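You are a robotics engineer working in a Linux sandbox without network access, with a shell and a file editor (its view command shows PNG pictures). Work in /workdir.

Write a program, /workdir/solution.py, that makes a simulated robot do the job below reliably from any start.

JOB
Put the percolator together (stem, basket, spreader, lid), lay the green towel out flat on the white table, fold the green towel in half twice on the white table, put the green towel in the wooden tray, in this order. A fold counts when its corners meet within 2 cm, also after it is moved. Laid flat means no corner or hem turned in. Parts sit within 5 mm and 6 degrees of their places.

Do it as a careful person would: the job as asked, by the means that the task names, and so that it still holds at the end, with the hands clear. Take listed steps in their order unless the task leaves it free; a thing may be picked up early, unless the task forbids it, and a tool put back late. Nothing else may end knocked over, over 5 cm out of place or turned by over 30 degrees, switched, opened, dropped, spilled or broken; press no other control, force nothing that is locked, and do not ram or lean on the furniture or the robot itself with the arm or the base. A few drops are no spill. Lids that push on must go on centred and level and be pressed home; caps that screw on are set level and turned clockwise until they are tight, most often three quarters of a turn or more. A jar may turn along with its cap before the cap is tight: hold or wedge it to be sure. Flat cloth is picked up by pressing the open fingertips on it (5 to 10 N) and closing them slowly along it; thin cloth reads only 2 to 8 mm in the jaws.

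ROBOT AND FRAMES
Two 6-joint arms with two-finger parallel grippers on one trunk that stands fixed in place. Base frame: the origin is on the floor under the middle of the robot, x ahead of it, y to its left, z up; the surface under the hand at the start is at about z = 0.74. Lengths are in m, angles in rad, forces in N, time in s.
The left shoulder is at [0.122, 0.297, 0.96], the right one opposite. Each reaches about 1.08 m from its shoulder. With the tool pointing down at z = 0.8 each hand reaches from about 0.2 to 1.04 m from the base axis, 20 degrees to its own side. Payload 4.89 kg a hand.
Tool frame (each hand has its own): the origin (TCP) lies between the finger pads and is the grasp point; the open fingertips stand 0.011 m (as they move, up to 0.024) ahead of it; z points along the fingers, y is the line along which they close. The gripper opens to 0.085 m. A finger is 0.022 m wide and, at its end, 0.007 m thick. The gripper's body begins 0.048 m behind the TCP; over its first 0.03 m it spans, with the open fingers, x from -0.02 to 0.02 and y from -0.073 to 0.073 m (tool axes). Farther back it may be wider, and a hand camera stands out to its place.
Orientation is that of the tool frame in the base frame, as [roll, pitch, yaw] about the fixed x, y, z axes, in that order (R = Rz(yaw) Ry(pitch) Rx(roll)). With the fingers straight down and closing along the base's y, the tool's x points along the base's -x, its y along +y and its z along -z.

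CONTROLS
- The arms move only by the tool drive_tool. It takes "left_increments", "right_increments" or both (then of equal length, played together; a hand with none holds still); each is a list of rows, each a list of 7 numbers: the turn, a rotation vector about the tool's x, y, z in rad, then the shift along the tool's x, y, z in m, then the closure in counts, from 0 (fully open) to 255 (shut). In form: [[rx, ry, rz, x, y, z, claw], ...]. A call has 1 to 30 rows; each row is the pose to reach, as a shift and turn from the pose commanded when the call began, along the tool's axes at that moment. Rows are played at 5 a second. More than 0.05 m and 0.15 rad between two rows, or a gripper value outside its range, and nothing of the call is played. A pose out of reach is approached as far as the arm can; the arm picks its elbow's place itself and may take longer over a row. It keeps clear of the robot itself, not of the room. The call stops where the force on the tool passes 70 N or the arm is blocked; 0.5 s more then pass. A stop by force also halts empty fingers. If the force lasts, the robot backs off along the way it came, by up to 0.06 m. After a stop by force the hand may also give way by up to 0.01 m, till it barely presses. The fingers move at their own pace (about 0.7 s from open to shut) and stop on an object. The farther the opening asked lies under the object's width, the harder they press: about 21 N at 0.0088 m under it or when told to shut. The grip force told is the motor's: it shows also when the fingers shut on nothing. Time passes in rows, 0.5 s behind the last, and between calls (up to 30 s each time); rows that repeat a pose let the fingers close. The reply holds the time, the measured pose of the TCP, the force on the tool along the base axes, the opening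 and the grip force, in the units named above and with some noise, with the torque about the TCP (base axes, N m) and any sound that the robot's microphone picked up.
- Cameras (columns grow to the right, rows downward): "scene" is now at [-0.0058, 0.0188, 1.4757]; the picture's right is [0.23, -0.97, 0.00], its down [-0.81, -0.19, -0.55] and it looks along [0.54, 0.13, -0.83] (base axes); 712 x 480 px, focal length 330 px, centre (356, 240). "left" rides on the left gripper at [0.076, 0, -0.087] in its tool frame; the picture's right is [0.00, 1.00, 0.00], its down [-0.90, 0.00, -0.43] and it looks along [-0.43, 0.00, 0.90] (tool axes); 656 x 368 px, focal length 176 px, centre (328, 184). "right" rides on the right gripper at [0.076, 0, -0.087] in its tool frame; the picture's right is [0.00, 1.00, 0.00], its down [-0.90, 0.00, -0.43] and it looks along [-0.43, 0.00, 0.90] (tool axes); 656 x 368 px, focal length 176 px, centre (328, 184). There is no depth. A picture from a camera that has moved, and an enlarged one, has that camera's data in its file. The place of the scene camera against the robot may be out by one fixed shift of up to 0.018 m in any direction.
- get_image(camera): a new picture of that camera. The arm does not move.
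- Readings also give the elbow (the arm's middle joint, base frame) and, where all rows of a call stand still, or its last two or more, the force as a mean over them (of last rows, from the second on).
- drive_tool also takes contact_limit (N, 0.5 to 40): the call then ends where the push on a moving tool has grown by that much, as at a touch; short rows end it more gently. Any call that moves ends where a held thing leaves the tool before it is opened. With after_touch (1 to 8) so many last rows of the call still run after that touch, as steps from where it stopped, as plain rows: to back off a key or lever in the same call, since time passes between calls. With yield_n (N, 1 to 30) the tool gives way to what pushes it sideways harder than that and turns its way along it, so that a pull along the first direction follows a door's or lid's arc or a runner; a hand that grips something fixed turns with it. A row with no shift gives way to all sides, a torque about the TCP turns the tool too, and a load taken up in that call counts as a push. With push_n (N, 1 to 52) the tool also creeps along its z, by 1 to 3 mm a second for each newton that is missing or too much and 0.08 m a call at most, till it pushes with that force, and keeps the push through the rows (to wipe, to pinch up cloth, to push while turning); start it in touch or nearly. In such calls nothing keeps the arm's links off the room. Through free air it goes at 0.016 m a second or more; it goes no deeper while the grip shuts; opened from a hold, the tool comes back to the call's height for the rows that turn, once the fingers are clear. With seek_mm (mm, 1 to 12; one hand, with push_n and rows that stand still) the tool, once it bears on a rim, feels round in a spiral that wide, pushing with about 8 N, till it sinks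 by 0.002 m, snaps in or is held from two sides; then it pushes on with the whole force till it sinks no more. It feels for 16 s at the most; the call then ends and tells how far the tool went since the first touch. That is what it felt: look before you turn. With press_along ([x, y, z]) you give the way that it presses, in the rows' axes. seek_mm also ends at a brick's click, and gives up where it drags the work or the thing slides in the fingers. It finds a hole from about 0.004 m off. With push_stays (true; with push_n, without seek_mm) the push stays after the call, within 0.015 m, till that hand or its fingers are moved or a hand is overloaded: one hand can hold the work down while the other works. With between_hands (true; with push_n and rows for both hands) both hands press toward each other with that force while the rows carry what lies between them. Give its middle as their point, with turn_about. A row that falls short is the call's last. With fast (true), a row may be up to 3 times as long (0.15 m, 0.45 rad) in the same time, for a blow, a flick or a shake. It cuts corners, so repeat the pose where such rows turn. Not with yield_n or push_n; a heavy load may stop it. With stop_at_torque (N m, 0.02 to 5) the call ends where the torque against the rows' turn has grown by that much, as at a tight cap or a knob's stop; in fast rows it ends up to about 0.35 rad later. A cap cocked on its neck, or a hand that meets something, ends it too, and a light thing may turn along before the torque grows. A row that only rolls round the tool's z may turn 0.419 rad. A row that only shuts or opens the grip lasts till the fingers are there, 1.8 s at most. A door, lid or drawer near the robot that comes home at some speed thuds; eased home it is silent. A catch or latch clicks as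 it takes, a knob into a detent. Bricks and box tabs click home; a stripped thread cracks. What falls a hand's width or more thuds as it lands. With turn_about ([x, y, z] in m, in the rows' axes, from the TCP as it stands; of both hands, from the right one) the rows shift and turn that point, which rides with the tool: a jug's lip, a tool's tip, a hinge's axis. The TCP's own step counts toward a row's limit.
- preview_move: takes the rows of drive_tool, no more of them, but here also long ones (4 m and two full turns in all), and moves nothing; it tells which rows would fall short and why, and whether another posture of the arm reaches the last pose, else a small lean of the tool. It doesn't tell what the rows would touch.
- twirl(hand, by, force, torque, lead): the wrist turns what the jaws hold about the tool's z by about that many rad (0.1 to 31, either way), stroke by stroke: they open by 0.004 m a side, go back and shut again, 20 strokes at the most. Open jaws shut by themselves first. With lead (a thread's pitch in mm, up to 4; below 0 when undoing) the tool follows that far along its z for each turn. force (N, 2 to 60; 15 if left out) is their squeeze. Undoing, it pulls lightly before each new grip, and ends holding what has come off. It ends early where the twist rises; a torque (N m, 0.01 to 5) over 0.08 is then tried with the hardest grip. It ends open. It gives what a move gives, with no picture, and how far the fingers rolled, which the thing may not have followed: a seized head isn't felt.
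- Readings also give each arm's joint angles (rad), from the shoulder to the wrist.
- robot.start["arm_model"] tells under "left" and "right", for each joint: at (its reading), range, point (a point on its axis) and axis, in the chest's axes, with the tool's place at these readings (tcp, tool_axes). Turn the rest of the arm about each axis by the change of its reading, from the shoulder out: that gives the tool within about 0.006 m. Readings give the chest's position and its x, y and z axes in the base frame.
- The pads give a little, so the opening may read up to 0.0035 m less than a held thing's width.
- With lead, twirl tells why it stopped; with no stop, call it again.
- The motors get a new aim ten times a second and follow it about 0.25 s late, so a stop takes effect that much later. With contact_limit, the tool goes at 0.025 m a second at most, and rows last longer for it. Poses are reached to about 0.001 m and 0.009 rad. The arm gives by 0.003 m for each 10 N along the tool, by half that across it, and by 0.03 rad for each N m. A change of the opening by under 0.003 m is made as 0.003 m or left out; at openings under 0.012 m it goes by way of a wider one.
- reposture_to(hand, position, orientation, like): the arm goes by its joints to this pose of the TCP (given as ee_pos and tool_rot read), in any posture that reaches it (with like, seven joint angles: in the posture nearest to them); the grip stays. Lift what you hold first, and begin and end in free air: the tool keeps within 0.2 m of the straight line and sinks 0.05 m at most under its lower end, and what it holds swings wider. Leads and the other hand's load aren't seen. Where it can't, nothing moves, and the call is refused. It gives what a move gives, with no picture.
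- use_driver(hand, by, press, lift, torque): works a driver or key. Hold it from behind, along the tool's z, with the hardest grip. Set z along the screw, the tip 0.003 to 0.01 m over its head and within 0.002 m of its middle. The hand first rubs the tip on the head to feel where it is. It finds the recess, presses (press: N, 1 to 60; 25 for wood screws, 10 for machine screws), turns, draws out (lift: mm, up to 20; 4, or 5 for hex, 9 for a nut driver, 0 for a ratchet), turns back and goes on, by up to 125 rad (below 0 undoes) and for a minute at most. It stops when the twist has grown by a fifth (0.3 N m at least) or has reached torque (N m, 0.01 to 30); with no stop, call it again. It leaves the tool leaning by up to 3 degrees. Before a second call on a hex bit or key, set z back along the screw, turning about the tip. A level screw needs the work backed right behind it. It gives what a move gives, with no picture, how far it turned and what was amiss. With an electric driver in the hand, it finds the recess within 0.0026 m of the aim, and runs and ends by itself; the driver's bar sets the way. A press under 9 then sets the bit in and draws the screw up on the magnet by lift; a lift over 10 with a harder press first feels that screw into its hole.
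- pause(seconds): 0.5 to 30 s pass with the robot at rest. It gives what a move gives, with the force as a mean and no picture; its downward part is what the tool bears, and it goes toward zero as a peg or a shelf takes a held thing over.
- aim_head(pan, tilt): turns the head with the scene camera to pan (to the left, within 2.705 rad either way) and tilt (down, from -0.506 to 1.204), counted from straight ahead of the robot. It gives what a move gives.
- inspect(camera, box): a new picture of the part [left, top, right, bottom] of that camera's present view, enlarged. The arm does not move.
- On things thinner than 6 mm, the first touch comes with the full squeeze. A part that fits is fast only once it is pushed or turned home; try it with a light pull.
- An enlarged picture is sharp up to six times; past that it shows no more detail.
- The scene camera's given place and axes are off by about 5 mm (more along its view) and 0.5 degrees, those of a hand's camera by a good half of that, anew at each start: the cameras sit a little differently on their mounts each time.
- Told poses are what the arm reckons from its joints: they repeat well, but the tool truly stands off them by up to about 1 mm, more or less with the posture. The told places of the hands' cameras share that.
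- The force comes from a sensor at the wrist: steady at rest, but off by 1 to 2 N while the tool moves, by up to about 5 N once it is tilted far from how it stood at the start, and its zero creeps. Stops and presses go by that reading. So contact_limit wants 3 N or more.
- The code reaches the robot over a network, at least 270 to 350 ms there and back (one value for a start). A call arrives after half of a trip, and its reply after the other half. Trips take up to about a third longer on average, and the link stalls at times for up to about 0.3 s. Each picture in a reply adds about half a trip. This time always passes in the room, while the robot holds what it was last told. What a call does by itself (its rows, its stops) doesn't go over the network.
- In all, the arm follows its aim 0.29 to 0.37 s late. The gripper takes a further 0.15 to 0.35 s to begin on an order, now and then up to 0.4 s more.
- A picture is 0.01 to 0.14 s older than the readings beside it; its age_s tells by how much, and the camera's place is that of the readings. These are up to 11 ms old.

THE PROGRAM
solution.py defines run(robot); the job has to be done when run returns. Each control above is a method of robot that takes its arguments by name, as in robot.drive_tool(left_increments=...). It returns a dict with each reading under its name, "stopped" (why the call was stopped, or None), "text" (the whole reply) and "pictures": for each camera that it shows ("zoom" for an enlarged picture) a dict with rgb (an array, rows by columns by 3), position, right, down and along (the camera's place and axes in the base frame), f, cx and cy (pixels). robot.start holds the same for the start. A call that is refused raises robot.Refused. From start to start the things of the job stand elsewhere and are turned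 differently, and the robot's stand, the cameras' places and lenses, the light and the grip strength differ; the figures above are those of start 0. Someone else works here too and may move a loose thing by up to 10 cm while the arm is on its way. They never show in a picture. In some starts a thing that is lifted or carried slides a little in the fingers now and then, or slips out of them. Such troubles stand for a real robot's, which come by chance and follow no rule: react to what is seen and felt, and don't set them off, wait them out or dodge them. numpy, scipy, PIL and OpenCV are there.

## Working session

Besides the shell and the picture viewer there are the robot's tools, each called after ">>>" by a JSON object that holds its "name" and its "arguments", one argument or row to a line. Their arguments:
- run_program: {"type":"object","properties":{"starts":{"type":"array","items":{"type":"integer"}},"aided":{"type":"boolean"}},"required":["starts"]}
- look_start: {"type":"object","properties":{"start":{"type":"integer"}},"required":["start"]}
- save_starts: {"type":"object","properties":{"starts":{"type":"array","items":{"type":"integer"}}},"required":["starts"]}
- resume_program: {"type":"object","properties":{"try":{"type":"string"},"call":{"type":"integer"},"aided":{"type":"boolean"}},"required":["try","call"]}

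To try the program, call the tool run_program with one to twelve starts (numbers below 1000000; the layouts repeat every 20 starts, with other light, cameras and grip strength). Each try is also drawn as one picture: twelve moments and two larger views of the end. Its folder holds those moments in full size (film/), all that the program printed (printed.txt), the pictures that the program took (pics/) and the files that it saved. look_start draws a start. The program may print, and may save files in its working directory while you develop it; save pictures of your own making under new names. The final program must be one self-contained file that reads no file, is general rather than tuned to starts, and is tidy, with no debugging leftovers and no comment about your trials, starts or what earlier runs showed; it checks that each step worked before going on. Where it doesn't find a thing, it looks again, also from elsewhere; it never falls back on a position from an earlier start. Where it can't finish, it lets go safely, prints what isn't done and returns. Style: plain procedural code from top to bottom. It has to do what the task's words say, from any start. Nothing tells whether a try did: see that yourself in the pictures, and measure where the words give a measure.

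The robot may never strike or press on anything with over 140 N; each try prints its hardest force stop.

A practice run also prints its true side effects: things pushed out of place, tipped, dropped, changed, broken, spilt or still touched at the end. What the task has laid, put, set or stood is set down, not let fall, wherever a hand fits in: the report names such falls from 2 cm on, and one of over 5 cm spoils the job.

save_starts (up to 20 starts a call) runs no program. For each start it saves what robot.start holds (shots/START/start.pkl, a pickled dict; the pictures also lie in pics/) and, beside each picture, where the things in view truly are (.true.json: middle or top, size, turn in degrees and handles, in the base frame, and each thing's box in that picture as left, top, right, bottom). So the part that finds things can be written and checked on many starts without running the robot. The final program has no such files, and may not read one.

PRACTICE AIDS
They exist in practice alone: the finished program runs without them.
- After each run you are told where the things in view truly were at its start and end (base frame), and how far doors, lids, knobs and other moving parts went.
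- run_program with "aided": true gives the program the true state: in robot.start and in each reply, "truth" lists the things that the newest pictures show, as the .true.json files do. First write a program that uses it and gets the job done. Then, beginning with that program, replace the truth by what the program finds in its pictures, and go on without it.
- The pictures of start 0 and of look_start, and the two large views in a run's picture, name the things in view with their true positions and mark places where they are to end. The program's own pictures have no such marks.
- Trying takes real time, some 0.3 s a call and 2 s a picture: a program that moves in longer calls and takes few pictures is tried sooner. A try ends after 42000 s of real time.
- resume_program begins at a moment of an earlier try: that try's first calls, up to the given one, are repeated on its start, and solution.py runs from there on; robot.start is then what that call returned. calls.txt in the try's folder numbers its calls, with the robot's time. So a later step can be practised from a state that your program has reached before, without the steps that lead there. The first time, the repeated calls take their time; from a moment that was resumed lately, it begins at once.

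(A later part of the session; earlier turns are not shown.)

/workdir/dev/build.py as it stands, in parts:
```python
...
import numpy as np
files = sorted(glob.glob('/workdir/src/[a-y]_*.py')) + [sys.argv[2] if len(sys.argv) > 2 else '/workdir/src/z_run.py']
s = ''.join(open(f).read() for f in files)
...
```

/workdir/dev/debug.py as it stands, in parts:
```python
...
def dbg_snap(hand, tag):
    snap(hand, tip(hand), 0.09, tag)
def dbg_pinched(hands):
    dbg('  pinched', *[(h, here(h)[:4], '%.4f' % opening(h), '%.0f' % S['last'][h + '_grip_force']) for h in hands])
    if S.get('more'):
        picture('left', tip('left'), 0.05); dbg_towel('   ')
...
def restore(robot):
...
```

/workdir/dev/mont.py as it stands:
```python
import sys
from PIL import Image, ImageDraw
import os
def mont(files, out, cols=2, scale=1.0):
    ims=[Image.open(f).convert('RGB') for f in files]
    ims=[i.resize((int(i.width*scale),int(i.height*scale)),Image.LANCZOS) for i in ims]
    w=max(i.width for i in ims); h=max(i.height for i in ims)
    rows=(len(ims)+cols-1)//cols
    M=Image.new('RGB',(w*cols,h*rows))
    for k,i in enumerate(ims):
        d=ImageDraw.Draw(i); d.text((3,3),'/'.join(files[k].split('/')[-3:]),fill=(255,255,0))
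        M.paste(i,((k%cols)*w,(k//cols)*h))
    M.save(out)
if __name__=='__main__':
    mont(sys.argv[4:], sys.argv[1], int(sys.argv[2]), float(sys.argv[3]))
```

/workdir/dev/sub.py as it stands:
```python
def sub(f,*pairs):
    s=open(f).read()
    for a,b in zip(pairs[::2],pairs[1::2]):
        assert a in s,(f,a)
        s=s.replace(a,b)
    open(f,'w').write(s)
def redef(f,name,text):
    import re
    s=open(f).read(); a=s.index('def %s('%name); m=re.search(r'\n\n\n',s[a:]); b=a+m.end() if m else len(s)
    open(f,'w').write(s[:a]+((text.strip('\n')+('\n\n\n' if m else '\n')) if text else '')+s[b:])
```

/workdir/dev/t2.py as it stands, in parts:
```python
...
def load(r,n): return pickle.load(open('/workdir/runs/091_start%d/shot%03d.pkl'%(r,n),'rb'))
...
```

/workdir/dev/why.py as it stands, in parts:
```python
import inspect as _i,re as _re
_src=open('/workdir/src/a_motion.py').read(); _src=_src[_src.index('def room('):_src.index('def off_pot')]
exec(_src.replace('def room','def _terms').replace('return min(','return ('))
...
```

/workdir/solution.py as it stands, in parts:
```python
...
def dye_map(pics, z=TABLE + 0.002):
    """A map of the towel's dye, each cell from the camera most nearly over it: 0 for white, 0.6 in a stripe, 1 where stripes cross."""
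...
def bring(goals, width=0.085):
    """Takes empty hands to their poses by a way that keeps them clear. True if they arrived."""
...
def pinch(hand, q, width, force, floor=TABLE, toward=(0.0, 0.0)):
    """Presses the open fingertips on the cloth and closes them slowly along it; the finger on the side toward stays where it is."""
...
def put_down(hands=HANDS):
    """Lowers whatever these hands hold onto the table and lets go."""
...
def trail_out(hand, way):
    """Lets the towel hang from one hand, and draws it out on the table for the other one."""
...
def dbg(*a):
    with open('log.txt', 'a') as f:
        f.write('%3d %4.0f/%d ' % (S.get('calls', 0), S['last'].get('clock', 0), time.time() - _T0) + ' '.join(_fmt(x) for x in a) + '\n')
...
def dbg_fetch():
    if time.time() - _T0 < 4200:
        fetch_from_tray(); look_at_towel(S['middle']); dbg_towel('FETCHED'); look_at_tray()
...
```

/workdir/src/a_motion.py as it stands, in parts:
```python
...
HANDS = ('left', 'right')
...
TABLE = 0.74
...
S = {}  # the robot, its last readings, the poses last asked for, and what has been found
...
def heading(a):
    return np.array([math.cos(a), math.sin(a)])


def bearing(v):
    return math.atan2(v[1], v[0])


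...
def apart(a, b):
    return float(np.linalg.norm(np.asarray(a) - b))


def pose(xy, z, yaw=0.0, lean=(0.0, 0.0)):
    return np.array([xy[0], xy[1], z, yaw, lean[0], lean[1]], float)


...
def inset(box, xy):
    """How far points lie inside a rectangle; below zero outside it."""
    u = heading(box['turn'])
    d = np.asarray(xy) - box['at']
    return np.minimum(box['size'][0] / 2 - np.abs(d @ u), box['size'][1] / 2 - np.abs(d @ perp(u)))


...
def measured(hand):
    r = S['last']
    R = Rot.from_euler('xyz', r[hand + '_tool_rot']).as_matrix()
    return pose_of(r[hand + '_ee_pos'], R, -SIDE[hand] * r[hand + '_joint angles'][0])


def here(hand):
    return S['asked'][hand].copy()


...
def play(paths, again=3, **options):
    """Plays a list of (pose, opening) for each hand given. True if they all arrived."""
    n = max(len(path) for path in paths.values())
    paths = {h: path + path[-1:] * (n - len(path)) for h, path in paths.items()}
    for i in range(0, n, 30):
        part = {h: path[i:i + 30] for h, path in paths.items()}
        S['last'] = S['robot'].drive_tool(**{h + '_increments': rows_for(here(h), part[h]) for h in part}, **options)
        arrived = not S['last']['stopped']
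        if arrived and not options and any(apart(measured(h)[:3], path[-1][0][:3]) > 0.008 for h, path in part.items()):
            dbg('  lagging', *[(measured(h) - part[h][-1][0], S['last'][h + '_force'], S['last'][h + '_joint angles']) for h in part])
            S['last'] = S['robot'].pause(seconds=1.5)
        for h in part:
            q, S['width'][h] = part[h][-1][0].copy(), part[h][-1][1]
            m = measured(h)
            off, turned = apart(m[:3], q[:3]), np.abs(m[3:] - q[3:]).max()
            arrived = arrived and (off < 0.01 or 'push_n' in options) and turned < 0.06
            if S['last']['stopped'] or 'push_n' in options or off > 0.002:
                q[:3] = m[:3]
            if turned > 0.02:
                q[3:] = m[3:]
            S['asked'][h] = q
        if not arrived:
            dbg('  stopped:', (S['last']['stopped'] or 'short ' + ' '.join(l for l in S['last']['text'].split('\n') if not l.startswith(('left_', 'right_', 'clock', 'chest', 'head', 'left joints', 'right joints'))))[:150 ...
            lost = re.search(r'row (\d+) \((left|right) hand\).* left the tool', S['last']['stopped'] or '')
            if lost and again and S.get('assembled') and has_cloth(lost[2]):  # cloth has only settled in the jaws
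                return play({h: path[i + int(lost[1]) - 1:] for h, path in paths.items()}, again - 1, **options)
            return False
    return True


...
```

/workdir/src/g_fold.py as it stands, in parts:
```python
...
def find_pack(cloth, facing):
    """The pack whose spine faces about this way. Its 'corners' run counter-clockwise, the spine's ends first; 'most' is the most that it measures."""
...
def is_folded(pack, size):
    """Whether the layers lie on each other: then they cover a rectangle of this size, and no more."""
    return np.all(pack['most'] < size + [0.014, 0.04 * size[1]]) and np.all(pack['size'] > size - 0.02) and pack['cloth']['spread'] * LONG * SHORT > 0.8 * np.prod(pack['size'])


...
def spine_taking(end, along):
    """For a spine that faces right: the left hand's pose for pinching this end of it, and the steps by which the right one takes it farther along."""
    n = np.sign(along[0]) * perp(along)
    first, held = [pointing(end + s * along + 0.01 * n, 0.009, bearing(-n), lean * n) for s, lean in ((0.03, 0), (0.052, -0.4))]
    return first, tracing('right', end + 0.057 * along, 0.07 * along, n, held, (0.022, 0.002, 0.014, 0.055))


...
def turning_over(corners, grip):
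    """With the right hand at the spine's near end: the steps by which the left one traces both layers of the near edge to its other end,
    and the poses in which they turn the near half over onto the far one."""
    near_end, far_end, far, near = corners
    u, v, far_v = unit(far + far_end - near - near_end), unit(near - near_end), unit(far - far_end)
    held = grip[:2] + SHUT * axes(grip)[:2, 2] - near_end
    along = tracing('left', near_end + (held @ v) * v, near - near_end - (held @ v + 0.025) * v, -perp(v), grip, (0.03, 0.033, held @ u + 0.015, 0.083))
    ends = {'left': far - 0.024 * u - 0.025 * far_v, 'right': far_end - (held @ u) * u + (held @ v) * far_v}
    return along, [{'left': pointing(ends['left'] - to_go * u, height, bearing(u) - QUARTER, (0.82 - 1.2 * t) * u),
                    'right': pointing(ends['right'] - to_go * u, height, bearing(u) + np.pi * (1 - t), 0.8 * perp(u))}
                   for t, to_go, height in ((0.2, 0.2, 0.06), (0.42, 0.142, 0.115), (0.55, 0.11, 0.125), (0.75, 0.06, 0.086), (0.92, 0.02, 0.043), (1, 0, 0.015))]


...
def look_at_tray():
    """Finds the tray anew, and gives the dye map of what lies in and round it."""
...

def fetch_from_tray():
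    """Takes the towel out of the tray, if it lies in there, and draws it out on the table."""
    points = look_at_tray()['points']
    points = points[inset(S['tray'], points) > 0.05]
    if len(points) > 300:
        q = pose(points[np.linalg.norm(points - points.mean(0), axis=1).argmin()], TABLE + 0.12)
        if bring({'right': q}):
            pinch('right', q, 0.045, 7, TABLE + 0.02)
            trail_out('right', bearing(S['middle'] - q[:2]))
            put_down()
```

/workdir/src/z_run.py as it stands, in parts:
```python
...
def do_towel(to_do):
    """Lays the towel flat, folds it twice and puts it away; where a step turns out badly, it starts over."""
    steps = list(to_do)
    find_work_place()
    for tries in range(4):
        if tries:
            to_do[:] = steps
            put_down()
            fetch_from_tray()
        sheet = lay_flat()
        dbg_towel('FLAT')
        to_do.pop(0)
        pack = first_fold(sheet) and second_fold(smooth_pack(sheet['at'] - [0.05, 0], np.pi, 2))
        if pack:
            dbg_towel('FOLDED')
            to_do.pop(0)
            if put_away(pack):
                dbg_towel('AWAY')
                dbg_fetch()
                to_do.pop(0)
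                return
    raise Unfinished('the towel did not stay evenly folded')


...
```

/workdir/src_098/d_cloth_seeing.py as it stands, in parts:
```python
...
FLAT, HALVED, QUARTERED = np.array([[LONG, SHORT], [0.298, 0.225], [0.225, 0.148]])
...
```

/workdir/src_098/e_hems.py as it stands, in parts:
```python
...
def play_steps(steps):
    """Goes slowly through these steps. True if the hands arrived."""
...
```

```bash
cd /workdir && for s in 193 195 197 185; do echo == $s; awk '/ FLAT /{p=1} / FOLDED /{print; p=0} p' runs/099_start$s/log.txt | grep -v "press\|still\|slide" | cut -c1-150; done | head -130
```

```text
== 193
232  534/1396 FLAT [[957,282,741],[505,251,741],[520,-45,741],[969,-12,741]] open 0.990 top 0.749 d01,02,03,12,13,23 (453 545 294 296 533 450)
241  558/1432   pinched (right [ 0.5337 -0.0079  0.7698  3.1861] 0.0020 28)
245  570/1476   pinched (left [ 0.5134  0.2225  0.7659 -1.5263] 0.0020 29) (right [0.5316 0.0031 0.7843 3.1861] 0.0020 29)
246  570/1478     peek18 traced [[943,280,741],[507,233,771],[515,-13,762],[964,-13,742]] open 0.950 top 0.771 d01,02,03,12,13,23 (439 519 293 246 519
253  592/1583   pinched (left [ 0.5134  0.2225  0.7769 -1.5263] 0.0015 29) (right [ 0.5238 -0.0122  0.7659  1.6153] 0.0020 29)
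254  592/1586     peek19 traced [[943,280,741],[508,233,781],[524,-54,757],[964,-13,742]] open 0.970 top 0.781 d01,02,03,12,13,23 (439 536 293 288 519
257  598/1629   far end #59 [0.816  0.1199] 0.082 0.053 0.929 (0.430 0.431) (0.133 -0.102)
257  598/1629     truth [[802,268,741],[541,234,951],[559,-52,943],[821,-25,741]] open 0.610 top 0.951 d01,02,03,12,13,23 (336 449 293 286 435 331)
259  604/1670     peek20 down [[805,267,741],[786,261,783],[825,-7,765],[821,-25,745]] open 0.490 top 0.783 d01,02,03,12,13,23 (46 275 292 271 290 27)
264  616/1690   pack #62 [297. 292. 225. 225.] fill 0.980
264  616/1690     truth [[806,267,741],[809,267,743],[833,-16,741],[822,-26,741]] open 0.500 top 0.757 d01,02,03,12,13,23 (3 284 293 284 293 14)
267  627/1704     peek21 smoothed [[806,267,741],[809,267,743],[832,-20,741],[822,-26,741]] open 0.500 top 0.757 d01,02,03,12,13,23 (3 288 293 287 293
270  638/1718     peek22 smoothed [[806,267,741],[809,267,743],[832,-20,741],[822,-26,741]] open 0.500 top 0.757 d01,02,03,12,13,23 (3 288 293 287 293
274  646/1725   pack #66 [297. 292. 225. 224.] fill 0.978
274  646/1725     truth [[806,267,741],[809,267,743],[832,-20,741],[822,-26,741]] open 0.500 top 0.757 d01,02,03,12,13,23 (3 288 293 287 293 11)
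274  646/1725 TURN OVER -0.062 [0.7079 0.1145] -1.498
283  672/1796   pack #68 [303. 293. 219. 222.] fill 0.971
283  672/1796     truth [[506,292,741],[506,294,743],[795,319,741],[801,309,741]] open 0.500 top 0.757 d01,02,03,12,13,23 (2 290 295 290 295 11)
283  672/1796 TURN OVER 0.039 [0.6609 0.1938] 0.091
290  690/1837   pinched (left [ 0.5646  0.083   0.7669 -1.4744] 0.0071 3)
291  690/1840     peek23 pinched [[504,287,741],[504,286,744],[794,318,741],[800,307,741]] open 0.480 top 0.758 d01,02,03,12,13,23 (3 291 296 291 296 
293  698/1885   pinched (left [ 0.5695  0.0937  0.7824 -1.4744] 0.0020 28) (right [0.6456 0.0851 0.7659 3.238 ] 0.0020 29)
294  698/1887     peek24 traced [[503,279,741],[503,278,744],[792,318,741],[798,308,741]] open 0.470 top 0.769 d01,02,03,12,13,23 (3 291 296 291 296 1
299  706/1936     peek25 shut [[504,282,741],[503,281,743],[792,318,741],[798,308,741]] open 0.490 top 0.768 d01,02,03,12,13,23 (2 290 295 291 296 11)
304  717/1996   pack #73 [233. 295. 230. 160.] fill 1.283
304  717/1996     truth [[504,284,741],[503,284,743],[792,318,741],[798,308,741]] open 0.500 top 0.765 d01,02,03,12,13,23 (2 290 294 291 295 11)
307  729/2047   pinched (left [ 0.5102  0.2589  0.7659 -1.4458] 0.0024 29) (right [0.5412 0.0749 0.7769 3.2328] 0.0024 28)
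308  729/2049     peek26 traced [[508,287,760],[512,287,766],[792,315,741],[798,305,741]] open 0.490 top 0.776 d01,02,03,12,13,23 (7 286 291 282 287 1
311  733/2077   far end #76 [0.808  0.2152] 0.168 0.125 0.857 (0.273 0.282) (0.092 -0.076)
311  733/2077     truth [[621,300,871],[629,301,875],[790,315,741],[796,305,741]] open 0.290 top 0.882 d01,02,03,12,13,23 (9 213 218 209 214 11)
311  733/2077   more {'left': array([-0.002 , -0.0002]), 'right': array([-0.0054, -0.0005])} held [0.0074 0.037 ]
313  739/2107     peek27 down [[776,320,773],[782,319,770],[795,316,744],[799,305,741]] open 0.260 top 0.773 d01,02,03,12,13,23 (6 34 42 29 36 12)
320  754/2148   pack #79 [227. 230. 149. 145.] fill 0.975
320  754/2148     truth [[790,323,747],[793,323,745],[795,316,743],[799,306,741]] open 0.260 top 0.759 d01,02,03,12,13,23 (3 9 20 7 18 10)
323  765/2159     peek28 smoothed [[790,323,747],[793,323,745],[795,316,743],[799,306,741]] open 0.260 top 0.759 d01,02,03,12,13,23 (3 9 20 7 18 10)
327  773/2166   pack #82 [227. 228. 150. 144.] fill 0.974
327  773/2166     truth [[790,323,747],[793,323,745],[795,316,743],[799,306,741]] open 0.260 top 0.759 d01,02,03,12,13,23 (3 9 20 7 18 10)
327  773/2166 FOLDED [[790,323,747],[793,323,745],[795,316,743],[799,306,741]] open 0.260 top 0.759 d01,02,03,12,13,23 (3 9 20 7 18 10)
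== 195
233  538/1389 FLAT [[968,217,741],[513,211,741],[516,-86,741],[967,-72,746]] open 0.990 top 0.747 d01,02,03,12,13,23 (455 544 289 297 535 451)
242  565/1441   pinched (right [ 0.5295 -0.052   0.7656  3.1439] 0.0028 12)
246  577/1493   pinched (left [ 0.5204  0.1802  0.7659 -1.5685] 0.0016 33) (right [ 0.5293 -0.0398  0.7843  3.1439] 0.0024 11)
247  577/1495     peek18 traced [[952,216,741],[513,190,772],[513,-48,751],[954,-77,746]] open 0.930 top 0.773 d01,02,03,12,13,23 (440 512 293 238 516
254  599/1590   pinched (left [ 0.5204  0.1802  0.7769 -1.5685] 0.0016 33) (right [ 0.5209 -0.0548  0.7659  1.5731] 0.0020 31)
255  599/1592     peek19 traced [[952,215,741],[513,190,783],[513,-92,752],[954,-77,746]] open 0.960 top 0.783 d01,02,03,12,13,23 (441 535 292 283 516
258  606/1632   far end #59 [0.816  0.0653] 0.042 0.010 0.925 (0.427 0.429) (0.133 -0.101)
258  606/1632     truth [[810,212,741],[547,191,954],[533,-92,940],[815,-77,746]] open 0.610 top 0.954 d01,02,03,12,13,23 (339 456 289 283 432 342)
260  612/1668     peek20 down [[812,211,741],[791,208,786],[814,-69,769],[814,-78,747]] open 0.490 top 0.786 d01,02,03,12,13,23 (49 281 289 278 289 23
265  623/1689   pack #62 [295. 289. 225. 222.] fill 0.980
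265  623/1689     truth [[812,211,741],[815,212,744],[826,-73,742],[816,-79,741]] open 0.500 top 0.758 d01,02,03,12,13,23 (4 284 290 285 291 11)
268  634/1702     peek21 smoothed [[812,211,741],[815,212,744],[826,-73,742],[816,-79,741]] open 0.500 top 0.758 d01,02,03,12,13,23 (4 284 290 285 291
271  645/1715     peek22 smoothed [[813,211,741],[815,212,744],[826,-73,742],[816,-79,741]] open 0.500 top 0.758 d01,02,03,12,13,23 (3 284 290 285 291
275  653/1723   pack #66 [295. 289. 227. 222.] fill 0.978
275  653/1723     truth [[813,211,741],[815,212,744],[826,-73,742],[816,-79,741]] open 0.500 top 0.758 d01,02,03,12,13,23 (3 284 290 285 291 11)
275  653/1723 TURN OVER -0.050 [0.707  0.0638] -1.535
284  678/1787   pack #68 [300. 290. 218. 222.] fill 0.981
284  678/1787     truth [[502,219,741],[501,221,744],[791,220,743],[795,209,742]] open 0.490 top 0.757 d01,02,03,12,13,23 (3 289 293 290 294 11)
284  678/1787 TURN OVER 0.033 [0.646  0.1065] 0.000
291  697/1822   pinched (left [ 0.5425  0.0054  0.7674 -1.5641] 0.0048 5)
292  697/1824     peek23 pinched [[495,204,741],[493,205,744],[786,221,743],[790,210,742]] open 0.470 top 0.761 d01,02,03,12,13,23 (3 291 295 293 297 
294  705/1863   pinched (left [ 0.5484  0.0153  0.7824 -1.5641] 0.0028 33) (right [ 0.6235 -0.0001  0.7659  3.1483] 0.0020 33)
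295  705/1865     peek24 traced [[495,203,741],[494,205,744],[786,221,743],[790,210,742]] open 0.470 top 0.772 d01,02,03,12,13,23 (3 291 295 292 296 1
300  713/1908     peek25 shut [[496,205,741],[495,208,744],[786,221,743],[790,210,742]] open 0.490 top 0.767 d01,02,03,12,13,23 (4 290 294 291 295 11)
305  724/1971   pack #73 [232. 295. 227. 151.] fill 1.313
305  724/1971     truth [[497,209,741],[495,212,744],[786,221,743],[790,210,742]] open 0.500 top 0.766 d01,02,03,12,13,23 (4 289 293 291 295 11)
308  736/2030   pinched (left [ 0.4993  0.1856  0.7659 -1.5417] 0.0028 32) (right [ 0.5185 -0.0009  0.7769  3.1416] 0.0024 33)
309  736/2033     peek26 traced [[503,211,760],[500,212,765],[786,218,743],[789,207,742]] open 0.500 top 0.777 d01,02,03,12,13,23 (5 283 286 286 289 1
312  740/2061   far end #76 [0.7919 0.1149] 0.090 0.057 0.866 (0.271 0.279) (0.096 -0.073)
312  740/2061     truth [[617,215,870],[617,215,875],[782,218,743],[787,207,742]] open 0.300 top 0.886 d01,02,03,12,13,23 (5 208 212 211 215 12)
312  740/2061   more {'left': array([-0.0064, -0.    ]), 'right': array([-0.0001, -0.    ])} held [0.0169 0.0333]
314  745/2093     peek27 down [[765,218,772],[768,219,774],[784,217,749],[786,206,746]] open 0.260 top 0.774 d01,02,03,12,13,23 (3 29 35 29 35 11)
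321  761/2142   pack #79 [225. 225. 150. 145.] fill 0.957
321  761/2142     truth [[781,220,747],[787,221,742],[784,219,741],[787,208,741]] open 0.260 top 0.759 d01,02,03,12,13,23 (7 6 14 3 13 11)
324  772/2155     peek28 smoothed [[780,221,747],[788,221,742],[784,219,741],[787,208,741]] open 0.260 top 0.759 d01,02,03,12,13,23 (9 7 15 4 13 11)
328  780/2161   pack #82 [225. 225. 149. 143.] fill 0.964
328  780/2161     truth [[780,221,747],[788,221,742],[784,219,741],[787,208,741]] open 0.260 top 0.759 d01,02,03,12,13,23 (9 7 15 4 13 11)
328  780/2161 FOLDED [[780,221,747],[788,221,742],[784,219,741],[787,208,741]] open 0.260 top 0.759 d01,02,03,12,13,23 (9 7 15 4 13 11)
== 197
232  522/1370 FLAT [[967,229,741],[519,215,741],[518,-80,741],[972,-62,743]] open 0.990 top 0.746 d01,02,03,12,13,23 (448 545 291 295 530 454)
241  549/1419   pinched (right [ 0.5318 -0.0458  0.7661  3.133 ] 0.0043 4)
245  561/1467   pinched (left [ 0.5245  0.1864  0.7659 -1.5794] 0.0022 35) (right [ 0.531  -0.0337  0.7843  3.133 ] 0.0025 34)
246  561/1470     peek18 traced [[960,229,741],[523,209,769],[518,-44,752],[967,-64,743]] open 0.950 top 0.773 d01,02,03,12,13,23 (438 519 293 253 521
253  582/1564   pinched (left [ 0.5245  0.1864  0.7769 -1.5794] 0.0014 34) (right [ 0.5225 -0.0486  0.7659  1.5622] 0.0014 34)
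254  582/1567     peek19 traced [[960,229,741],[522,210,780],[524,-79,762],[967,-64,743]] open 0.970 top 0.780 d01,02,03,12,13,23 (440 534 293 289 523
257  588/1605   far end #59 [0.8192 0.077 ] 0.032 0.012 0.923 (0.426 0.431) (0.121 -0.114)
257  588/1605     truth [[815,223,741],[553,209,950],[549,-78,942],[819,-68,743]] open 0.610 top 0.950 d01,02,03,12,13,23 (335 449 291 287 436 335)
259  595/1639     peek20 down [[817,223,741],[792,219,782],[803,-68,775],[820,-69,744]] open 0.490 top 0.782 d01,02,03,12,13,23 (48 293 292 287 291 35
264  606/1661   pack #62 [294. 292. 226. 222.] fill 0.990
264  606/1661     truth [[819,222,742],[816,223,744],[823,-68,743],[820,-69,741]] open 0.500 top 0.755 d01,02,03,12,13,23 (3 290 291 291 292 3)
267  618/1674     peek21 smoothed [[819,222,742],[816,223,744],[823,-68,743],[820,-69,741]] open 0.500 top 0.755 d01,02,03,12,13,23 (3 290 291 291 292
270  628/1688     peek22 smoothed [[865,266,741],[862,269,744],[851,-26,743],[848,-26,741]] open 0.510 top 0.755 d01,02,03,12,13,23 (5 292 292 295 295
274  636/1695   pack #66 [295. 293. 227. 224.] fill 0.978
274  636/1695     truth [[865,266,741],[862,269,744],[851,-26,743],[848,-26,741]] open 0.510 top 0.755 d01,02,03,12,13,23 (5 292 292 295 295 3)
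274  636/1695 TURN OVER -0.087 [0.7445 0.1266] -1.626
284  663/1765   pack #68 [302. 294. 224. 222.] fill 0.978
284  663/1765     truth [[500,224,742],[497,220,743],[792,225,743],[792,222,741]] open 0.510 top 0.755 d01,02,03,12,13,23 (5 292 292 295 295 3)
284  663/1765 TURN OVER 0.039 [0.6455 0.112 ] -0.010
291  681/1804   pinched (left [ 0.5432  0.0113  0.7661 -1.584 ] 0.0040 5)
292  681/1807     peek23 pinched [[496,216,741],[494,211,742],[790,224,743],[791,221,741]] open 0.490 top 0.759 d01,02,03,12,13,23 (5 294 295 296 297 
294  689/1849   pinched (left [ 0.5488  0.0213  0.7824 -1.584 ] 0.0022 35) (right [0.6235 0.0044 0.7659 3.1283] 0.0022 35)
295  689/1852     peek24 traced [[495,211,741],[493,206,742],[788,225,743],[789,222,741]] open 0.490 top 0.771 d01,02,03,12,13,23 (5 293 294 295 296 3
300  696/1892     peek25 shut [[495,210,741],[493,207,742],[788,225,743],[789,222,741]] open 0.490 top 0.767 d01,02,03,12,13,23 (3 293 294 295 296 3)
305  707/1950   pack #73 [230. 294. 228. 154.] fill 1.309
305  707/1950     truth [[496,214,741],[494,211,743],[788,225,743],[789,222,741]] open 0.500 top 0.769 d01,02,03,12,13,23 (4 292 293 294 295 3)
308  719/2010   pinched (left [ 0.4974  0.1889  0.7659 -1.5279] 0.0029 34) (right [0.5185 0.0059 0.7769 3.1315] 0.0025 35)
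309  719/2013     peek26 traced [[502,215,761],[497,209,767],[786,223,743],[787,219,741]] open 0.480 top 0.780 d01,02,03,12,13,23 (9 284 285 290 291 4
312  723/2041   far end #76 [0.7945 0.122 ] 0.150 0.115 0.829 (0.270 0.285) (0.109 -0.056)
312  723/2041     truth [[615,218,871],[614,212,878],[781,223,743],[782,220,741]] open 0.300 top 0.886 d01,02,03,12,13,23 (9 209 211 215 216 3)
312  723/2041   more {'left': array([-0.0086,  0.0001]), 'right': array([ 0.0115, -0.0001])} held [0.0162 0.0378]
314  729/2071     peek27 down [[761,223,772],[764,217,776],[779,223,743],[779,220,742]] open 0.260 top 0.776 d01,02,03,12,13,23 (7 34 35 36 37 3)
321  744/2118   pack #79 [229. 230. 147. 145.] fill 0.954
321  744/2118     truth [[774,222,754],[783,219,744],[777,222,743],[777,219,741]] open 0.260 top 0.762 d01,02,03,12,13,23 (13 11 13 6 6 3)
324  755/2130     peek28 smoothed [[774,222,753],[783,219,744],[777,222,743],[777,219,741]] open 0.260 top 0.762 d01,02,03,12,13,23 (13 10 12 6 6 3)
328  763/2137   pack #82 [228. 230. 146. 145.] fill 0.960
328  763/2137     truth [[774,222,753],[783,219,744],[777,222,743],[777,219,741]] open 0.260 top 0.762 d01,02,03,12,13,23 (13 10 12 6 6 3)
328  763/2137 FOLDED [[774,222,753],[783,219,744],[777,222,743],[777,219,741]] open 0.260 top 0.762 d01,02,03,12,13,23 (13 10 12 6 6 3)
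== 185
253  553/1394 FLAT [[954,240,742],[499,214,741],[515,-82,743],[966,-54,743]] open 1.000 top 0.748 d01,02,03,12,13,23 (455 544 294 296 538 451)
262  579/1444   pinched (right [ 0.5268 -0.0463  0.7656  3.1892] 0.0029 7)
266  590/1490   pinched (left [ 0.5066  0.1847  0.7659 -1.5232] 0.0021 21) (right [ 0.5255 -0.0347  0.7843  3.1892] 0.0029 8)
267  590/1492     peek18 traced [[941,240,742],[501,193,770],[508,-54,741],[959,-56,743]] open 0.950 top 0.771 d01,02,03,12,13,23 (443 523 296 248 522
274  611/1592   pinched (left [ 0.5066  0.1847  0.7769 -1.5232] 0.0021 21) (right [ 0.5178 -0.0501  0.7659  1.6184] 0.0021 20)
275  611/1595     peek19 traced [[941,240,742],[501,193,781],[524,-96,764],[959,-56,743]] open 0.980 top 0.781 d01,02,03,12,13,23 (444 535 296 290 522
278  617/1635   far end #68 [0.8086 0.0822] 0.083 0.060 0.943 (0.428 0.431) (0.133 -0.102)
278  617/1635     truth [[796,231,742],[534,195,951],[552,-95,942],[815,-64,743]] open 0.610 top 0.951 d01,02,03,12,13,23 (337 453 295 290 435 331)
280  623/1672     peek20 down [[799,230,742],[777,222,783],[813,-60,767],[817,-63,745]] open 0.500 top 0.783 d01,02,03,12,13,23 (47 291 293 284 290 22
285  635/1694   pack #71 [297. 292. 227. 223.] fill 0.978
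285  635/1694     truth [[799,230,742],[800,227,747],[819,-66,742],[816,-64,741]] open 0.500 top 0.755 d01,02,03,12,13,23 (5 296 294 293 291 3)
288  646/1707     peek21 smoothed [[799,230,742],[800,227,747],[819,-66,742],[816,-64,741]] open 0.500 top 0.755 d01,02,03,12,13,23 (5 296 294 293 291
```

```bash
cd /workdir && python3 dev/mont.py tmp/a.png 3 0.8 runs/099_start188/peek{29,30,31}* runs/098_start172/peek{67,68,69}* runs/099_start185/peek{29,30,31}* runs/099_start190/peek{29,30,31}*
```

```text
(no output)
```

View /workdir/tmp/a.png

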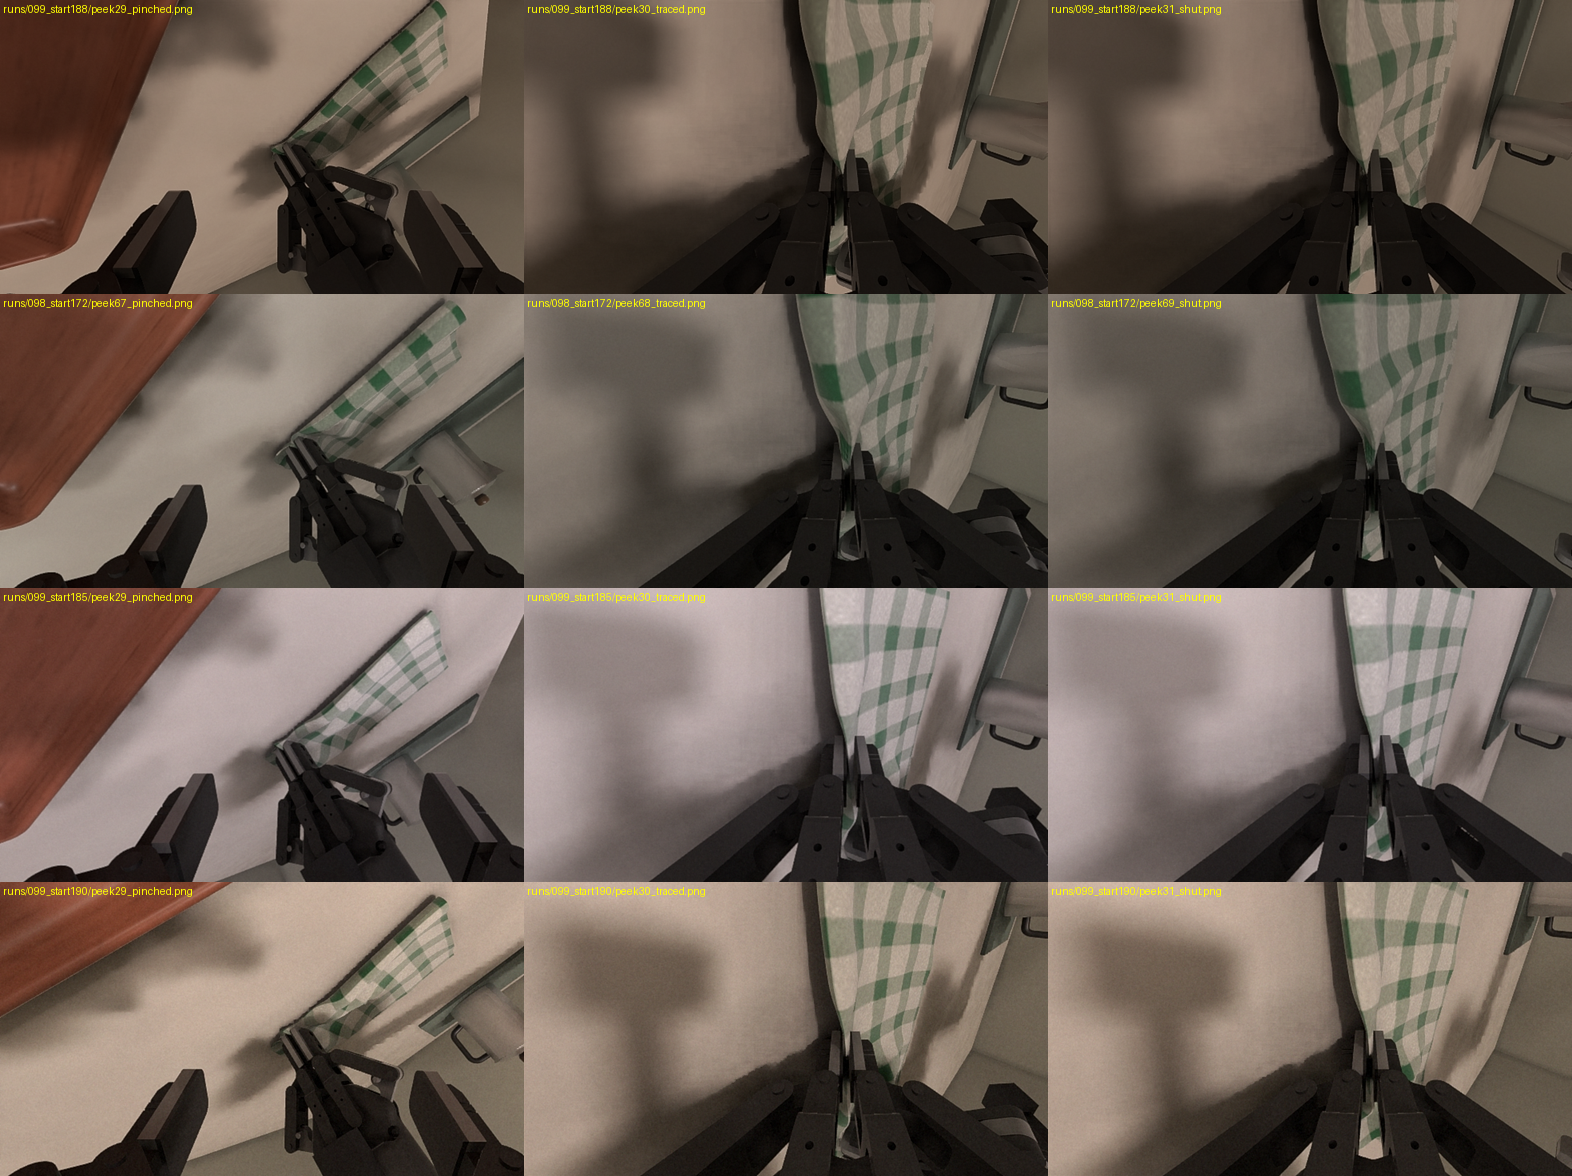

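```bash
cd /workdir && cat > dev/errs.py <<'EOF'
"""corner offsets from FR: (along the towel's length, outward; across, outward)"""
import sys,glob,re
import numpy as np
A=[]
for r in sys.argv[1:]:
  for d in sorted(glob.glob('/workdir/runs/%s_*'%r)):
    st={}; prev=''
    L=open(d+'/log.txt').read().splitlines()
    for i,l in enumerate(L):
        m=re.search(r'(\S+) +(\[\[.*\]\]) open',l)
        if m:
            c=np.array(eval(m[2]),float); tag=m[1]
            if tag=='FLAT':
                near=np.argsort(c[:,0]); N=sorted(near[:2],key=lambda i:c[i,1]); F=sorted(near[2:],key=lambda i:c[i,1]); order=[F[0],N[0],N[1],F[1]]; st={'o':order}
            if not st: continue
            c=c[order]
            if 'h' not in st and i+1<len(L) and 'TURN OVER' in L[i+1]:
                v=c[0,:2]-c[3,:2]; v/=np.linalg.norm(v); u=np.array([-v[1],v[0]])
                st['h']=[(c[1]-c[0])[:2]@u,(c[1]-c[0])[:2]@v,(c[2]-c[3])[:2]@u,-(c[2]-c[3])[:2]@v]
            if tag=='traced' and 'h' in st and 'v' not in st and np.linalg.norm(c[0]-c[3])>250:
                v=c[0,:2]-c[3,:2]; st['v']=v/np.linalg.norm(v)
            if tag=='FOLDED':
                v=st['v']; u=np.array([-v[1],v[0]])
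                f=[[(c[k]-c[0])[:2]@w for k in (1,2,3)] for w in (u,v)]
                mo=[x for x in L[:i] if ' more ' in x][-1]; mo=re.findall(r'\[ ?(-?[\d.]+)',mo)
                print(d[-12:],''.join(map(str,order)),'half R %3d %3d L %3d %3d'%tuple(np.round(st['h'])),'| NR,NL,FL along %3d %3d %3d across %3d %3d %3d'%tuple(np.round(f[0]+f[1])),'z',c[1:,2]-c[0,2],'max %d'%max(np.linalg.norm(c[a]-c[b]) for a in range(4) for b in range(4)),mo)
                A.append(st['h']+f[0]+f[1]); st={}
print(np.mean(A,0).round(1),np.std(A,0).round(1))
EOF
python3 dev/errs.py 097; python3 dev/errs.py 098 099
```

```text
097_start140 3210 half R   2   0 L  -6   4 | NR,NL,FL along   2   0   2 across   0   6   0 z [1. 3. 4.] max 6 ['-0.0073', '0.0077', '0.0098']
097_start141 3210 half R  -3   6 L   1  -2 | NR,NL,FL along  -4   0   1 across   7   9   7 z [0. 1. 7.] max 9 ['-0.0035', '0.0212', '0.0219']
097_start143 3210 half R  -5   2 L  -2  -3 | NR,NL,FL along  -4  -4  -3 across   2   5   6 z [ 1.  9. 11.] max 12 ['-0.0055', '0.0212', '0.0142']
097_start145 3210 half R   5   3 L  -1  -3 | NR,NL,FL along   4   8  11 across   2   3  -1 z [2. 4. 4.] max 11 ['-0.0026', '0.0147', '0.0205']
097_start149 0123 half R   3   4 L   1   1 | NR,NL,FL along   3   3   4 across   4   5   2 z [2. 3. 4.] max 6 ['0.0024', '0.0151', '0.025']
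097_start150 3210 half R   8  -4 L  -7   2 | NR,NL,FL along   6   3   8 across  -5   5  -5 z [ 3.  3. 16.] max 18 ['-0.0057', '0.0016', '0.0138']
097_start153 1032 half R   2   3 L -16 -11 | NR,NL,FL along   3 -14   4 across   1  -6  -7 z [ 2.  3. 22.] max 26 ['-0.0052', '0.0053', '0.0153']
097_start154 0123 half R   5  -2 L   2   5 | NR,NL,FL along   6   8   6 across  -1   1  -7 z [ 0.  5. 16.] max 18 ['-0.0008', '0.0073', '0.0218']
097_start158 3210 half R  -1   5 L   4  -7 | NR,NL,FL along  -1   0  -3 across   6   9   9 z [ 3.  5. 13.] max 16 ['-0.0046', '0.017', '0.0245']
097_start159 3210 half R   4   2 L -11 -15 | NR,NL,FL along   3  -4   3 across   2  -2  -3 z [ 1.  3. 19.] max 19 ['-0.0046', '0.0139', '0.0214']
[ 2.   1.8 -3.4 -2.9  1.8 -0.1  3.4  1.9  3.5  0.2] [3.8 3.  5.9 6.1 3.4 6.2 4.1 3.3 4.5 5.5]
098_start162 3210 half R  -1   2 L  -4   1 | NR,NL,FL along  -1  -2   3 across   2   5   2 z [1. 3. 8.] max 8 ['-0.0046', '0.0171', '0.0193']
098_start163 3210 half R   8   0 L   4  -2 | NR,NL,FL along   8  10   8 across   0   1   0 z [ 2.  3. 10.] max 12 ['-0.008', '-0.0031', '0.0083']
098_start164 3210 half R  -2   3 L  -1  -4 | NR,NL,FL along  -1  -4  -1 across   4   6   3 z [2. 3. 9.] max 9 ['-0.0077', '0.0109', '0.0264']
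098_start166 3210 half R   4   5 L  -1  -5 | NR,NL,FL along   4   5   4 across   5   6   5 z [2. 4. 6.] max 8 ['-0.0036', '0.019', '0.0206']
098_start167 3210 half R   4   2 L   1  -2 | NR,NL,FL along   3   6   5 across   1   1  -1 z [1. 3. 4.] max 6 ['-0.0057', '0.0001', '0.0109']
098_start168 0123 half R  -1  -3 L   1   3 | NR,NL,FL along   0  -1   3 across  -3   5  -1 z [2. 3. 7.] max 8 ['-0.003', '0.0129', '0.0224']
098_start168 3210 half R   2  -4 L  -1  -2 | NR,NL,FL along   1   6   9 across  -4  -4  -9 z [2. 2. 9.] max 15 ['-0.006', '-0.0032', '0.0103']
098_start168 1032 half R   4   4 L   2   1 | NR,NL,FL along   4   7   7 across   2   4   0 z [2. 3. 5.] max 8 ['-0.0027', '0.0122', '0.0168']
098_start169 3210 half R   1  -2 L  -7  -2 | NR,NL,FL along   1   0   4 across  -1   1  -3 z [ 2.  2. 11.] max 11 ['-0.0053', '-0.0024', '0.0204']
098_start171 3210 half R   9  -5 L   1   3 | NR,NL,FL along   8   9   9 across  -3   1  -5 z [1. 4. 8.] max 13 ['-0.0057', '0.0091', '0.018']
098_start172 0123 half R  -1  -3 L   0   7 | NR,NL,FL along   0  -2   5 across  -3  13   2 z [2. 0. 3.] max 16 ['-0.0023', '0.0116', '0.021']
098_start173 3210 half R   8  -4 L  -4   4 | NR,NL,FL along   9  -1  10 across  -4   6  -8 z [2. 9. 8.] max 17 ['-0.0125', '0.0063', '0.0158']
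098_start176 3210 half R   5   2 L   2  -2 | NR,NL,FL along   5   7   7 across   2   5   2 z [2. 6. 7.] max 10 ['-0.0057', '0.0017', '0.0157']
099_start180 3210 half R  -1   1 L  -9   5 | NR,NL,FL along   0  -2   1 across   1   5  -2 z [2. 2. 5.] max 7 ['-0.0086', '0.013', '0.0164']
099_start181 3210 half R  -1   5 L   3  -5 | NR,NL,FL along  -1   1   0 across   5   5   4 z [0. 3. 6.] max 7 ['-0.0019', '0.0241', '0.0252']
099_start185 3210 half R   2   2 L   1  -2 | NR,NL,FL along   2   4   7 across   2   4   0 z [2. 3. 7.] max 9 ['0.0027', '0.0027', '0.0138']
099_start188 0123 half R  -4   1 L  -3   3 | NR,NL,FL along  -4   0   5 across   2   2  -8 z [1. 2. 5.] max 14 ['-0.0027', '0.0051', '0.0143']
099_start190 3210 half R  -1   6 L   4  -6 | NR,NL,FL along  -2   1   3 across   7  10   9 z [0. 3. 7.] max 11 ['0.0019', '0.0166', '0.021']
099_start192 3210 half R   3   9 L  -2  -4 | NR,NL,FL along   3  -1   3 across   8   7   7 z [ 2.  9. 11.] max 13 ['-0.0033', '0.0159', '0.0238']
099_start193 3210 half R  10  -5 L   3   0 | NR,NL,FL along  10  18  18 across  -3  -4  -7 z [2. 4. 6.] max 20 ['-0.002', '-0.0054', '0.0074']
099_start194 0123 half R   0  -3 L   5  -1 | NR,NL,FL along  -1  -2   3 across  -2  11   4 z [ 2.  0. 10.] max 13 ['0.0002', '0.016', '0.0224']
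099_start195 3210 half R  10  -6 L   2   1 | NR,NL,FL along  11  13  13 across  -3   1  -7 z [0. 1. 6.] max 15 ['-0.0064', '-0.0001', '0.0169']
099_start197 3210 half R   3   0 L  -3   3 | NR,NL,FL along   3   0   3 across   0   6  -3 z [ 2.  3. 12.] max 13 ['-0.0086', '0.0115', '0.0162']
099_start198 1032 half R  -1   2 L -12  -6 | NR,NL,FL along   1  -9   9 across   2 -10  -6 z [4. 7. 5.] max 18 ['-0.0008', '0.0014', '0.0198']
099_start199 1032 half R   2   1 L  -5   3 | NR,NL,FL along   1  -2   8 across  -1   0  -8 z [ 9. 14. 13.] max 16 ['-0.0021', '0.0078', '0.0259']
[ 2.4  0.4 -1.  -0.4  2.5  2.4  5.8  0.7  3.5 -1.1] [3.9 3.8 4.2 3.5 4.1 5.7 4.1 3.4 4.9 5. ]
```

```bash
cd /workdir && for s in 185 180 181 190 192 193 194 195 197; do awk '/ AWAY /{p=1} p' runs/099_start$s/log.txt | grep "press\|pinched\|stopped\| lay " | cut -c1-170; done; cat dev/r8.py; cat dev/fake.py | head -40
```

```text
389  877/2439     press 7.700 (right 0.700 0.700 0.7743)
390  879/2447     press 7.700 (right 0.700 7.100 0.7697)
392  887/2521   pinched (right [ 0.6108 -0.3311  0.7718  0.    ] 0.0060 3)
392  887/2522   lay 0.187 end [ 0.875 -0.16 ] way -0.785 margin 0.031
393  890/2539   stopped: stopped in row 5 (right hand): the held thing left the tool; the commanded pose is now the measured one (0.587 1.662 (0.100 -0.700 -0.600))
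374  868/2529     press 7.900 (right 0.900 1.000 0.7781)
375  869/2536     press 7.900 (right 0.900 6.600 0.7700)
377  875/2578   pinched (right [ 0.5567 -0.2528  0.7725  0.    ] 0.0024 34)
377  875/2579   lay 0.174 end [ 0.875 -0.22 ] way -1.047 margin 0.026
383  930/2538     press 6.700 (right -0.300 -0.700 0.7750)
384  932/2553     press 6.700 (right -0.300 6.900 0.7696)
386  939/2601   pinched (right [ 0.5354 -0.4406  0.7721  0.    ] 0.0020 29)
386  939/2602   lay 0.160 end [ 0.85 -0.28] way -0.785 margin 0.035
369  841/2333     press 7.800 (right 0.800 0.600 0.7728)
370  843/2347     press 7.800 (right 0.800 8.900 0.7693)
372  847/2388   pinched (right [ 0.6838 -0.3053  0.7717  0.    ] 0.0020 39)
372  847/2388   lay 0.293 end [ 0.925 -0.14 ] way -0.785 margin 0.031
375  852/2479     press 7.500 (right 0.500 0.300 0.7745)
376  854/2494     press 7.500 (right 0.500 6.700 0.7702)
378  859/2532   pinched (right [ 0.4867 -0.3561  0.7726  0.    ] 0.0019 33)
378  859/2533   lay 0.140 end [ 0.825 -0.3  ] way -1.047 margin 0.033
368  867/2508     press 6.900 (right -0.100 0.100 0.7757)
369  869/2516     press 6.900 (right -0.100 7.700 0.7700)
371  873/2548   pinched (right [ 0.5898 -0.3008  0.7724  0.    ] 0.0024 25)
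371  873/2549   lay 0.182 end [ 0.875 -0.2  ] way -1.047 margin 0.026
510 1268/3861     press 6.200 (right -0.800 -0.400 0.7741)
511 1270/3868     press 6.200 (right -0.800 7.400 0.7696)
513 1275/3900   pinched (right [ 0.5905 -0.4068  0.7718  0.    ] 0.0020 31)
513 1275/3900   lay 0.169 end [ 0.875 -0.26 ] way -0.785 margin 0.031
369  878/2504     press 7.000 (right 0.000 0.300 0.7752)
370  881/2513     press 7.000 (right 0.000 8.500 0.7697)
372  890/2581   pinched (right [ 0.5999 -0.3625  0.7722  0.    ] 0.0036 3)
372  890/2582   lay 0.178 end [ 0.9  -0.22] way -0.785 margin 0.032
369  856/2442     press 8.100 (right 1.100 1.300 0.7771)
370  858/2448     press 8.100 (right 1.100 3.600 0.7708)
371  860/2464     press 8.100 (right 1.100 7.800 0.7704)
373  870/2541   pinched (right [ 0.6152 -0.3493  0.7728  0.    ] 0.0043 8)
373  870/2541   lay 0.184 end [ 0.925 -0.2  ] way -0.785 margin 0.026


def run(robot):
    restore(robot)
    dbg('AWAY', put_away(look_at_pack(np.array([0.56, -0.07]), -1.857, 4)))
    snap('right', [*S['tray']['at'], TABLE], 0.16, 'end')
"""a robot that just goes where it is told, for planning tests"""
exec(open('/workdir/dev/test_plan.py').read().split("if __name__")[0])
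LOG={'least':1,'rows':0}
def play(paths, **o):
    n=max(len(p) for p in paths.values()); LOG['rows']+=n
    for i in range(n):
        for h,p in paths.items(): S['asked'][h]=p[min(i,len(p)-1)][0].copy(); S['width'][h]=p[min(i,len(p)-1)][1]
        m=margin(dict(S['asked']))
        if m<LOG['least']: LOG['least']=m; LOG['at']=({h:S['asked'][h].round(2) for h in HANDS},[f.name for f in traceback.extract_stack()[-5:-2]])
    return True
def dbg_scene(t): pass
def fake(s):
    c=setup(s); S['width']={h:0.085 for h in HANDS}; LOG.update(least=1,rows=0); find_work_place()
    S['asked']={h: camera_over(h, S['middle'] + [0.03, SIDE[h] * 0.12], 1.1, SIDE[h] * QUARTER) for h in HANDS}
```

```bash
cd /workdir/src && cat > /workdir/tmp/e.py <<'EOF'
exec(open('/workdir/dev/sub.py').read())
sub('a_motion.py',
"""        if arrived and not options and any(apart(measured(h)[:3], path[-1][0][:3]) > 0.008 for h, path in part.items()):
            dbg('  lagging', *[(measured(h) - part[h][-1][0], S['last'][h + '_force'], S['last'][h + '_joint angles']) for h in part])
            S['last'] = S['robot'].pause(seconds=1.5)
""", "", "(off < 0.01 or 'push_n' in options)", "(off < 0.02 or 'push_n' in options)")
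redef('g_fold.py', 'fetch_from_tray', '''
def fetch_from_tray():
    """Takes the towel out of the tray, if it lies in there, and draws it out on the table."""
    for _ in range(4):
        points = look_at_tray()['points']
        points = points[inset(S['tray'], points) > 0.05]
        if len(points) < 300:
            return
        q = pose(points[np.linalg.norm(points - points.mean(0), axis=1).argmin()], TABLE + 0.12)
        if bring({'right': q}):
            pinch('right', q, 0.055, 8, TABLE + 0.012)
            trail_out('right', bearing(S['middle'] - q[:2]))
            put_down()
''')
sub('g_fold.py', "far - 0.024 * u - 0.025 * far_v", "far - 0.024 * u - 0.0285 * far_v", "0.04 * size[1]])", "0.075 * size[1] - 0.0065])")
sub('z_run.py', """                dbg_fetch()
""", "")
EOF
python3 /workdir/tmp/e.py && cd .. && python3 dev/build.py dev && python3 - <<'EOF'
exec(open('/workdir/solution.py').read())
sh=[pickle.load(open('runs/099_start188/shot%03d.pkl'%k,'rb')) for k in (84,85)]
S.update(sh[1]['S']); dbg_pack=lambda *a:None
p=find_pack(dye_map([s['pic'] for s in sh],TABLE+0.008),-1.596)
print(p['corners'][1],p['turn'],p['size'],spine_taking(p['corners'][1],-heading(p['turn']))[0])
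EOF
```

```text
2078 lines
UNDEFINED S0 in restore
unused: []
[0.6923 0.0846] -0.04519596493260515 [0.229 0.147] [ 0.6628  0.096   0.7733 -1.616   0.      0.    ]
```

```bash
cd /workdir && python3 - <<'EOF'
exec(open('/workdir/dev/sub.py').read())
sub('src/g_fold.py', """    return np.all(pack['most'] < size + [0.014, 0.075 * size[1] - 0.0065])""", """    most = size + [0.014, 0.01 if size is HALVED else 0.0045]
    return np.all(pack['most'] < most)""")
EOF
cat > dev/r9.py <<'EOF'


def run(robot):
    restore(robot)
    along = -heading(-0.0452)
    first, steps = spine_taking(np.array([0.6923, 0.0846]), along)
    play_steps([{**steps[0], 'right': ((here('right') + steps[0]['right'][0]) / 2, 0.085)}, steps[0]])
    dbg_snap('right', 's0')
    for k in range(1, 7):
        play_steps(steps[k:k + 1])
        dbg_snap('right', 's%d' % k)
    dbg_pinched(HANDS)
EOF
python3 dev/build.py dev dev/r9.py runs/099_start188/shot085.pkl
```

```text
2046 lines
unused: ['begin', 'survey', 'assemble', 'lay_flat', 'first_fold', 'second_fold', 'put_away']
```

>>> {"name": "resume_program", "arguments": {
  "try": "099_start188",
  "call": 350,
  "aided": true
}}

```text
start 188: the program ran to its end; ended at 862 s after 17 calls; force stops 0; side effects: green towel is still touched; picture: runs/100_start188/film.png
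truly, at the start (base frame, m): pump stem middle [0.787, 0.689, 0.811], turned 74.0 degrees; coffee basket middle [0.643, 0.685, 0.769], turned 94.0 degrees; spreader disc middle [0.496, 0.708, 0.757], turned -25.0 degrees; percolator lid middle [0.466, 0.507, 0.767], turned -52.0 degrees; green towel middle [0.691, 0.305, 0.757], its own corners [[0.668, 0.431, 0.741], [0.603, 0.334, 0.741], [0.771, 0.244, 0.741], [0.737, 0.423, 0.741]], 31% lying open; white table top [0.825, 0.195, 0.74], turned -90.0 degrees; linen tray top [0.609, -0.187, 0.745], turned -79.0 degrees; wooden tray middle [0.609, -0.187, 0.754], turned -79.0 degrees; percolator pot middle [0.696, 0.535, 0.814], turned -90.0 degrees; draining board middle [0.625, 0.595, 0.744], turned -90.0 degrees
truly, at the end (base frame, m): percolator lid middle [0.685, 0.535, 0.89], turned -51.0 degrees; green towel middle [0.576, 0.157, 0.746], its own corners [[0.478, 0.24, 0.741], [0.483, 0.241, 0.742], [0.479, 0.241, 0.744], [0.474, 0.229, 0.747]], 24% lying open; white table top [0.825, 0.195, 0.74], turned -90.0 degrees; wooden tray middle [0.609, -0.187, 0.754], turned -79.0 degrees; percolator pot middle [0.696, 0.535, 0.814], turned -90.0 degrees
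```

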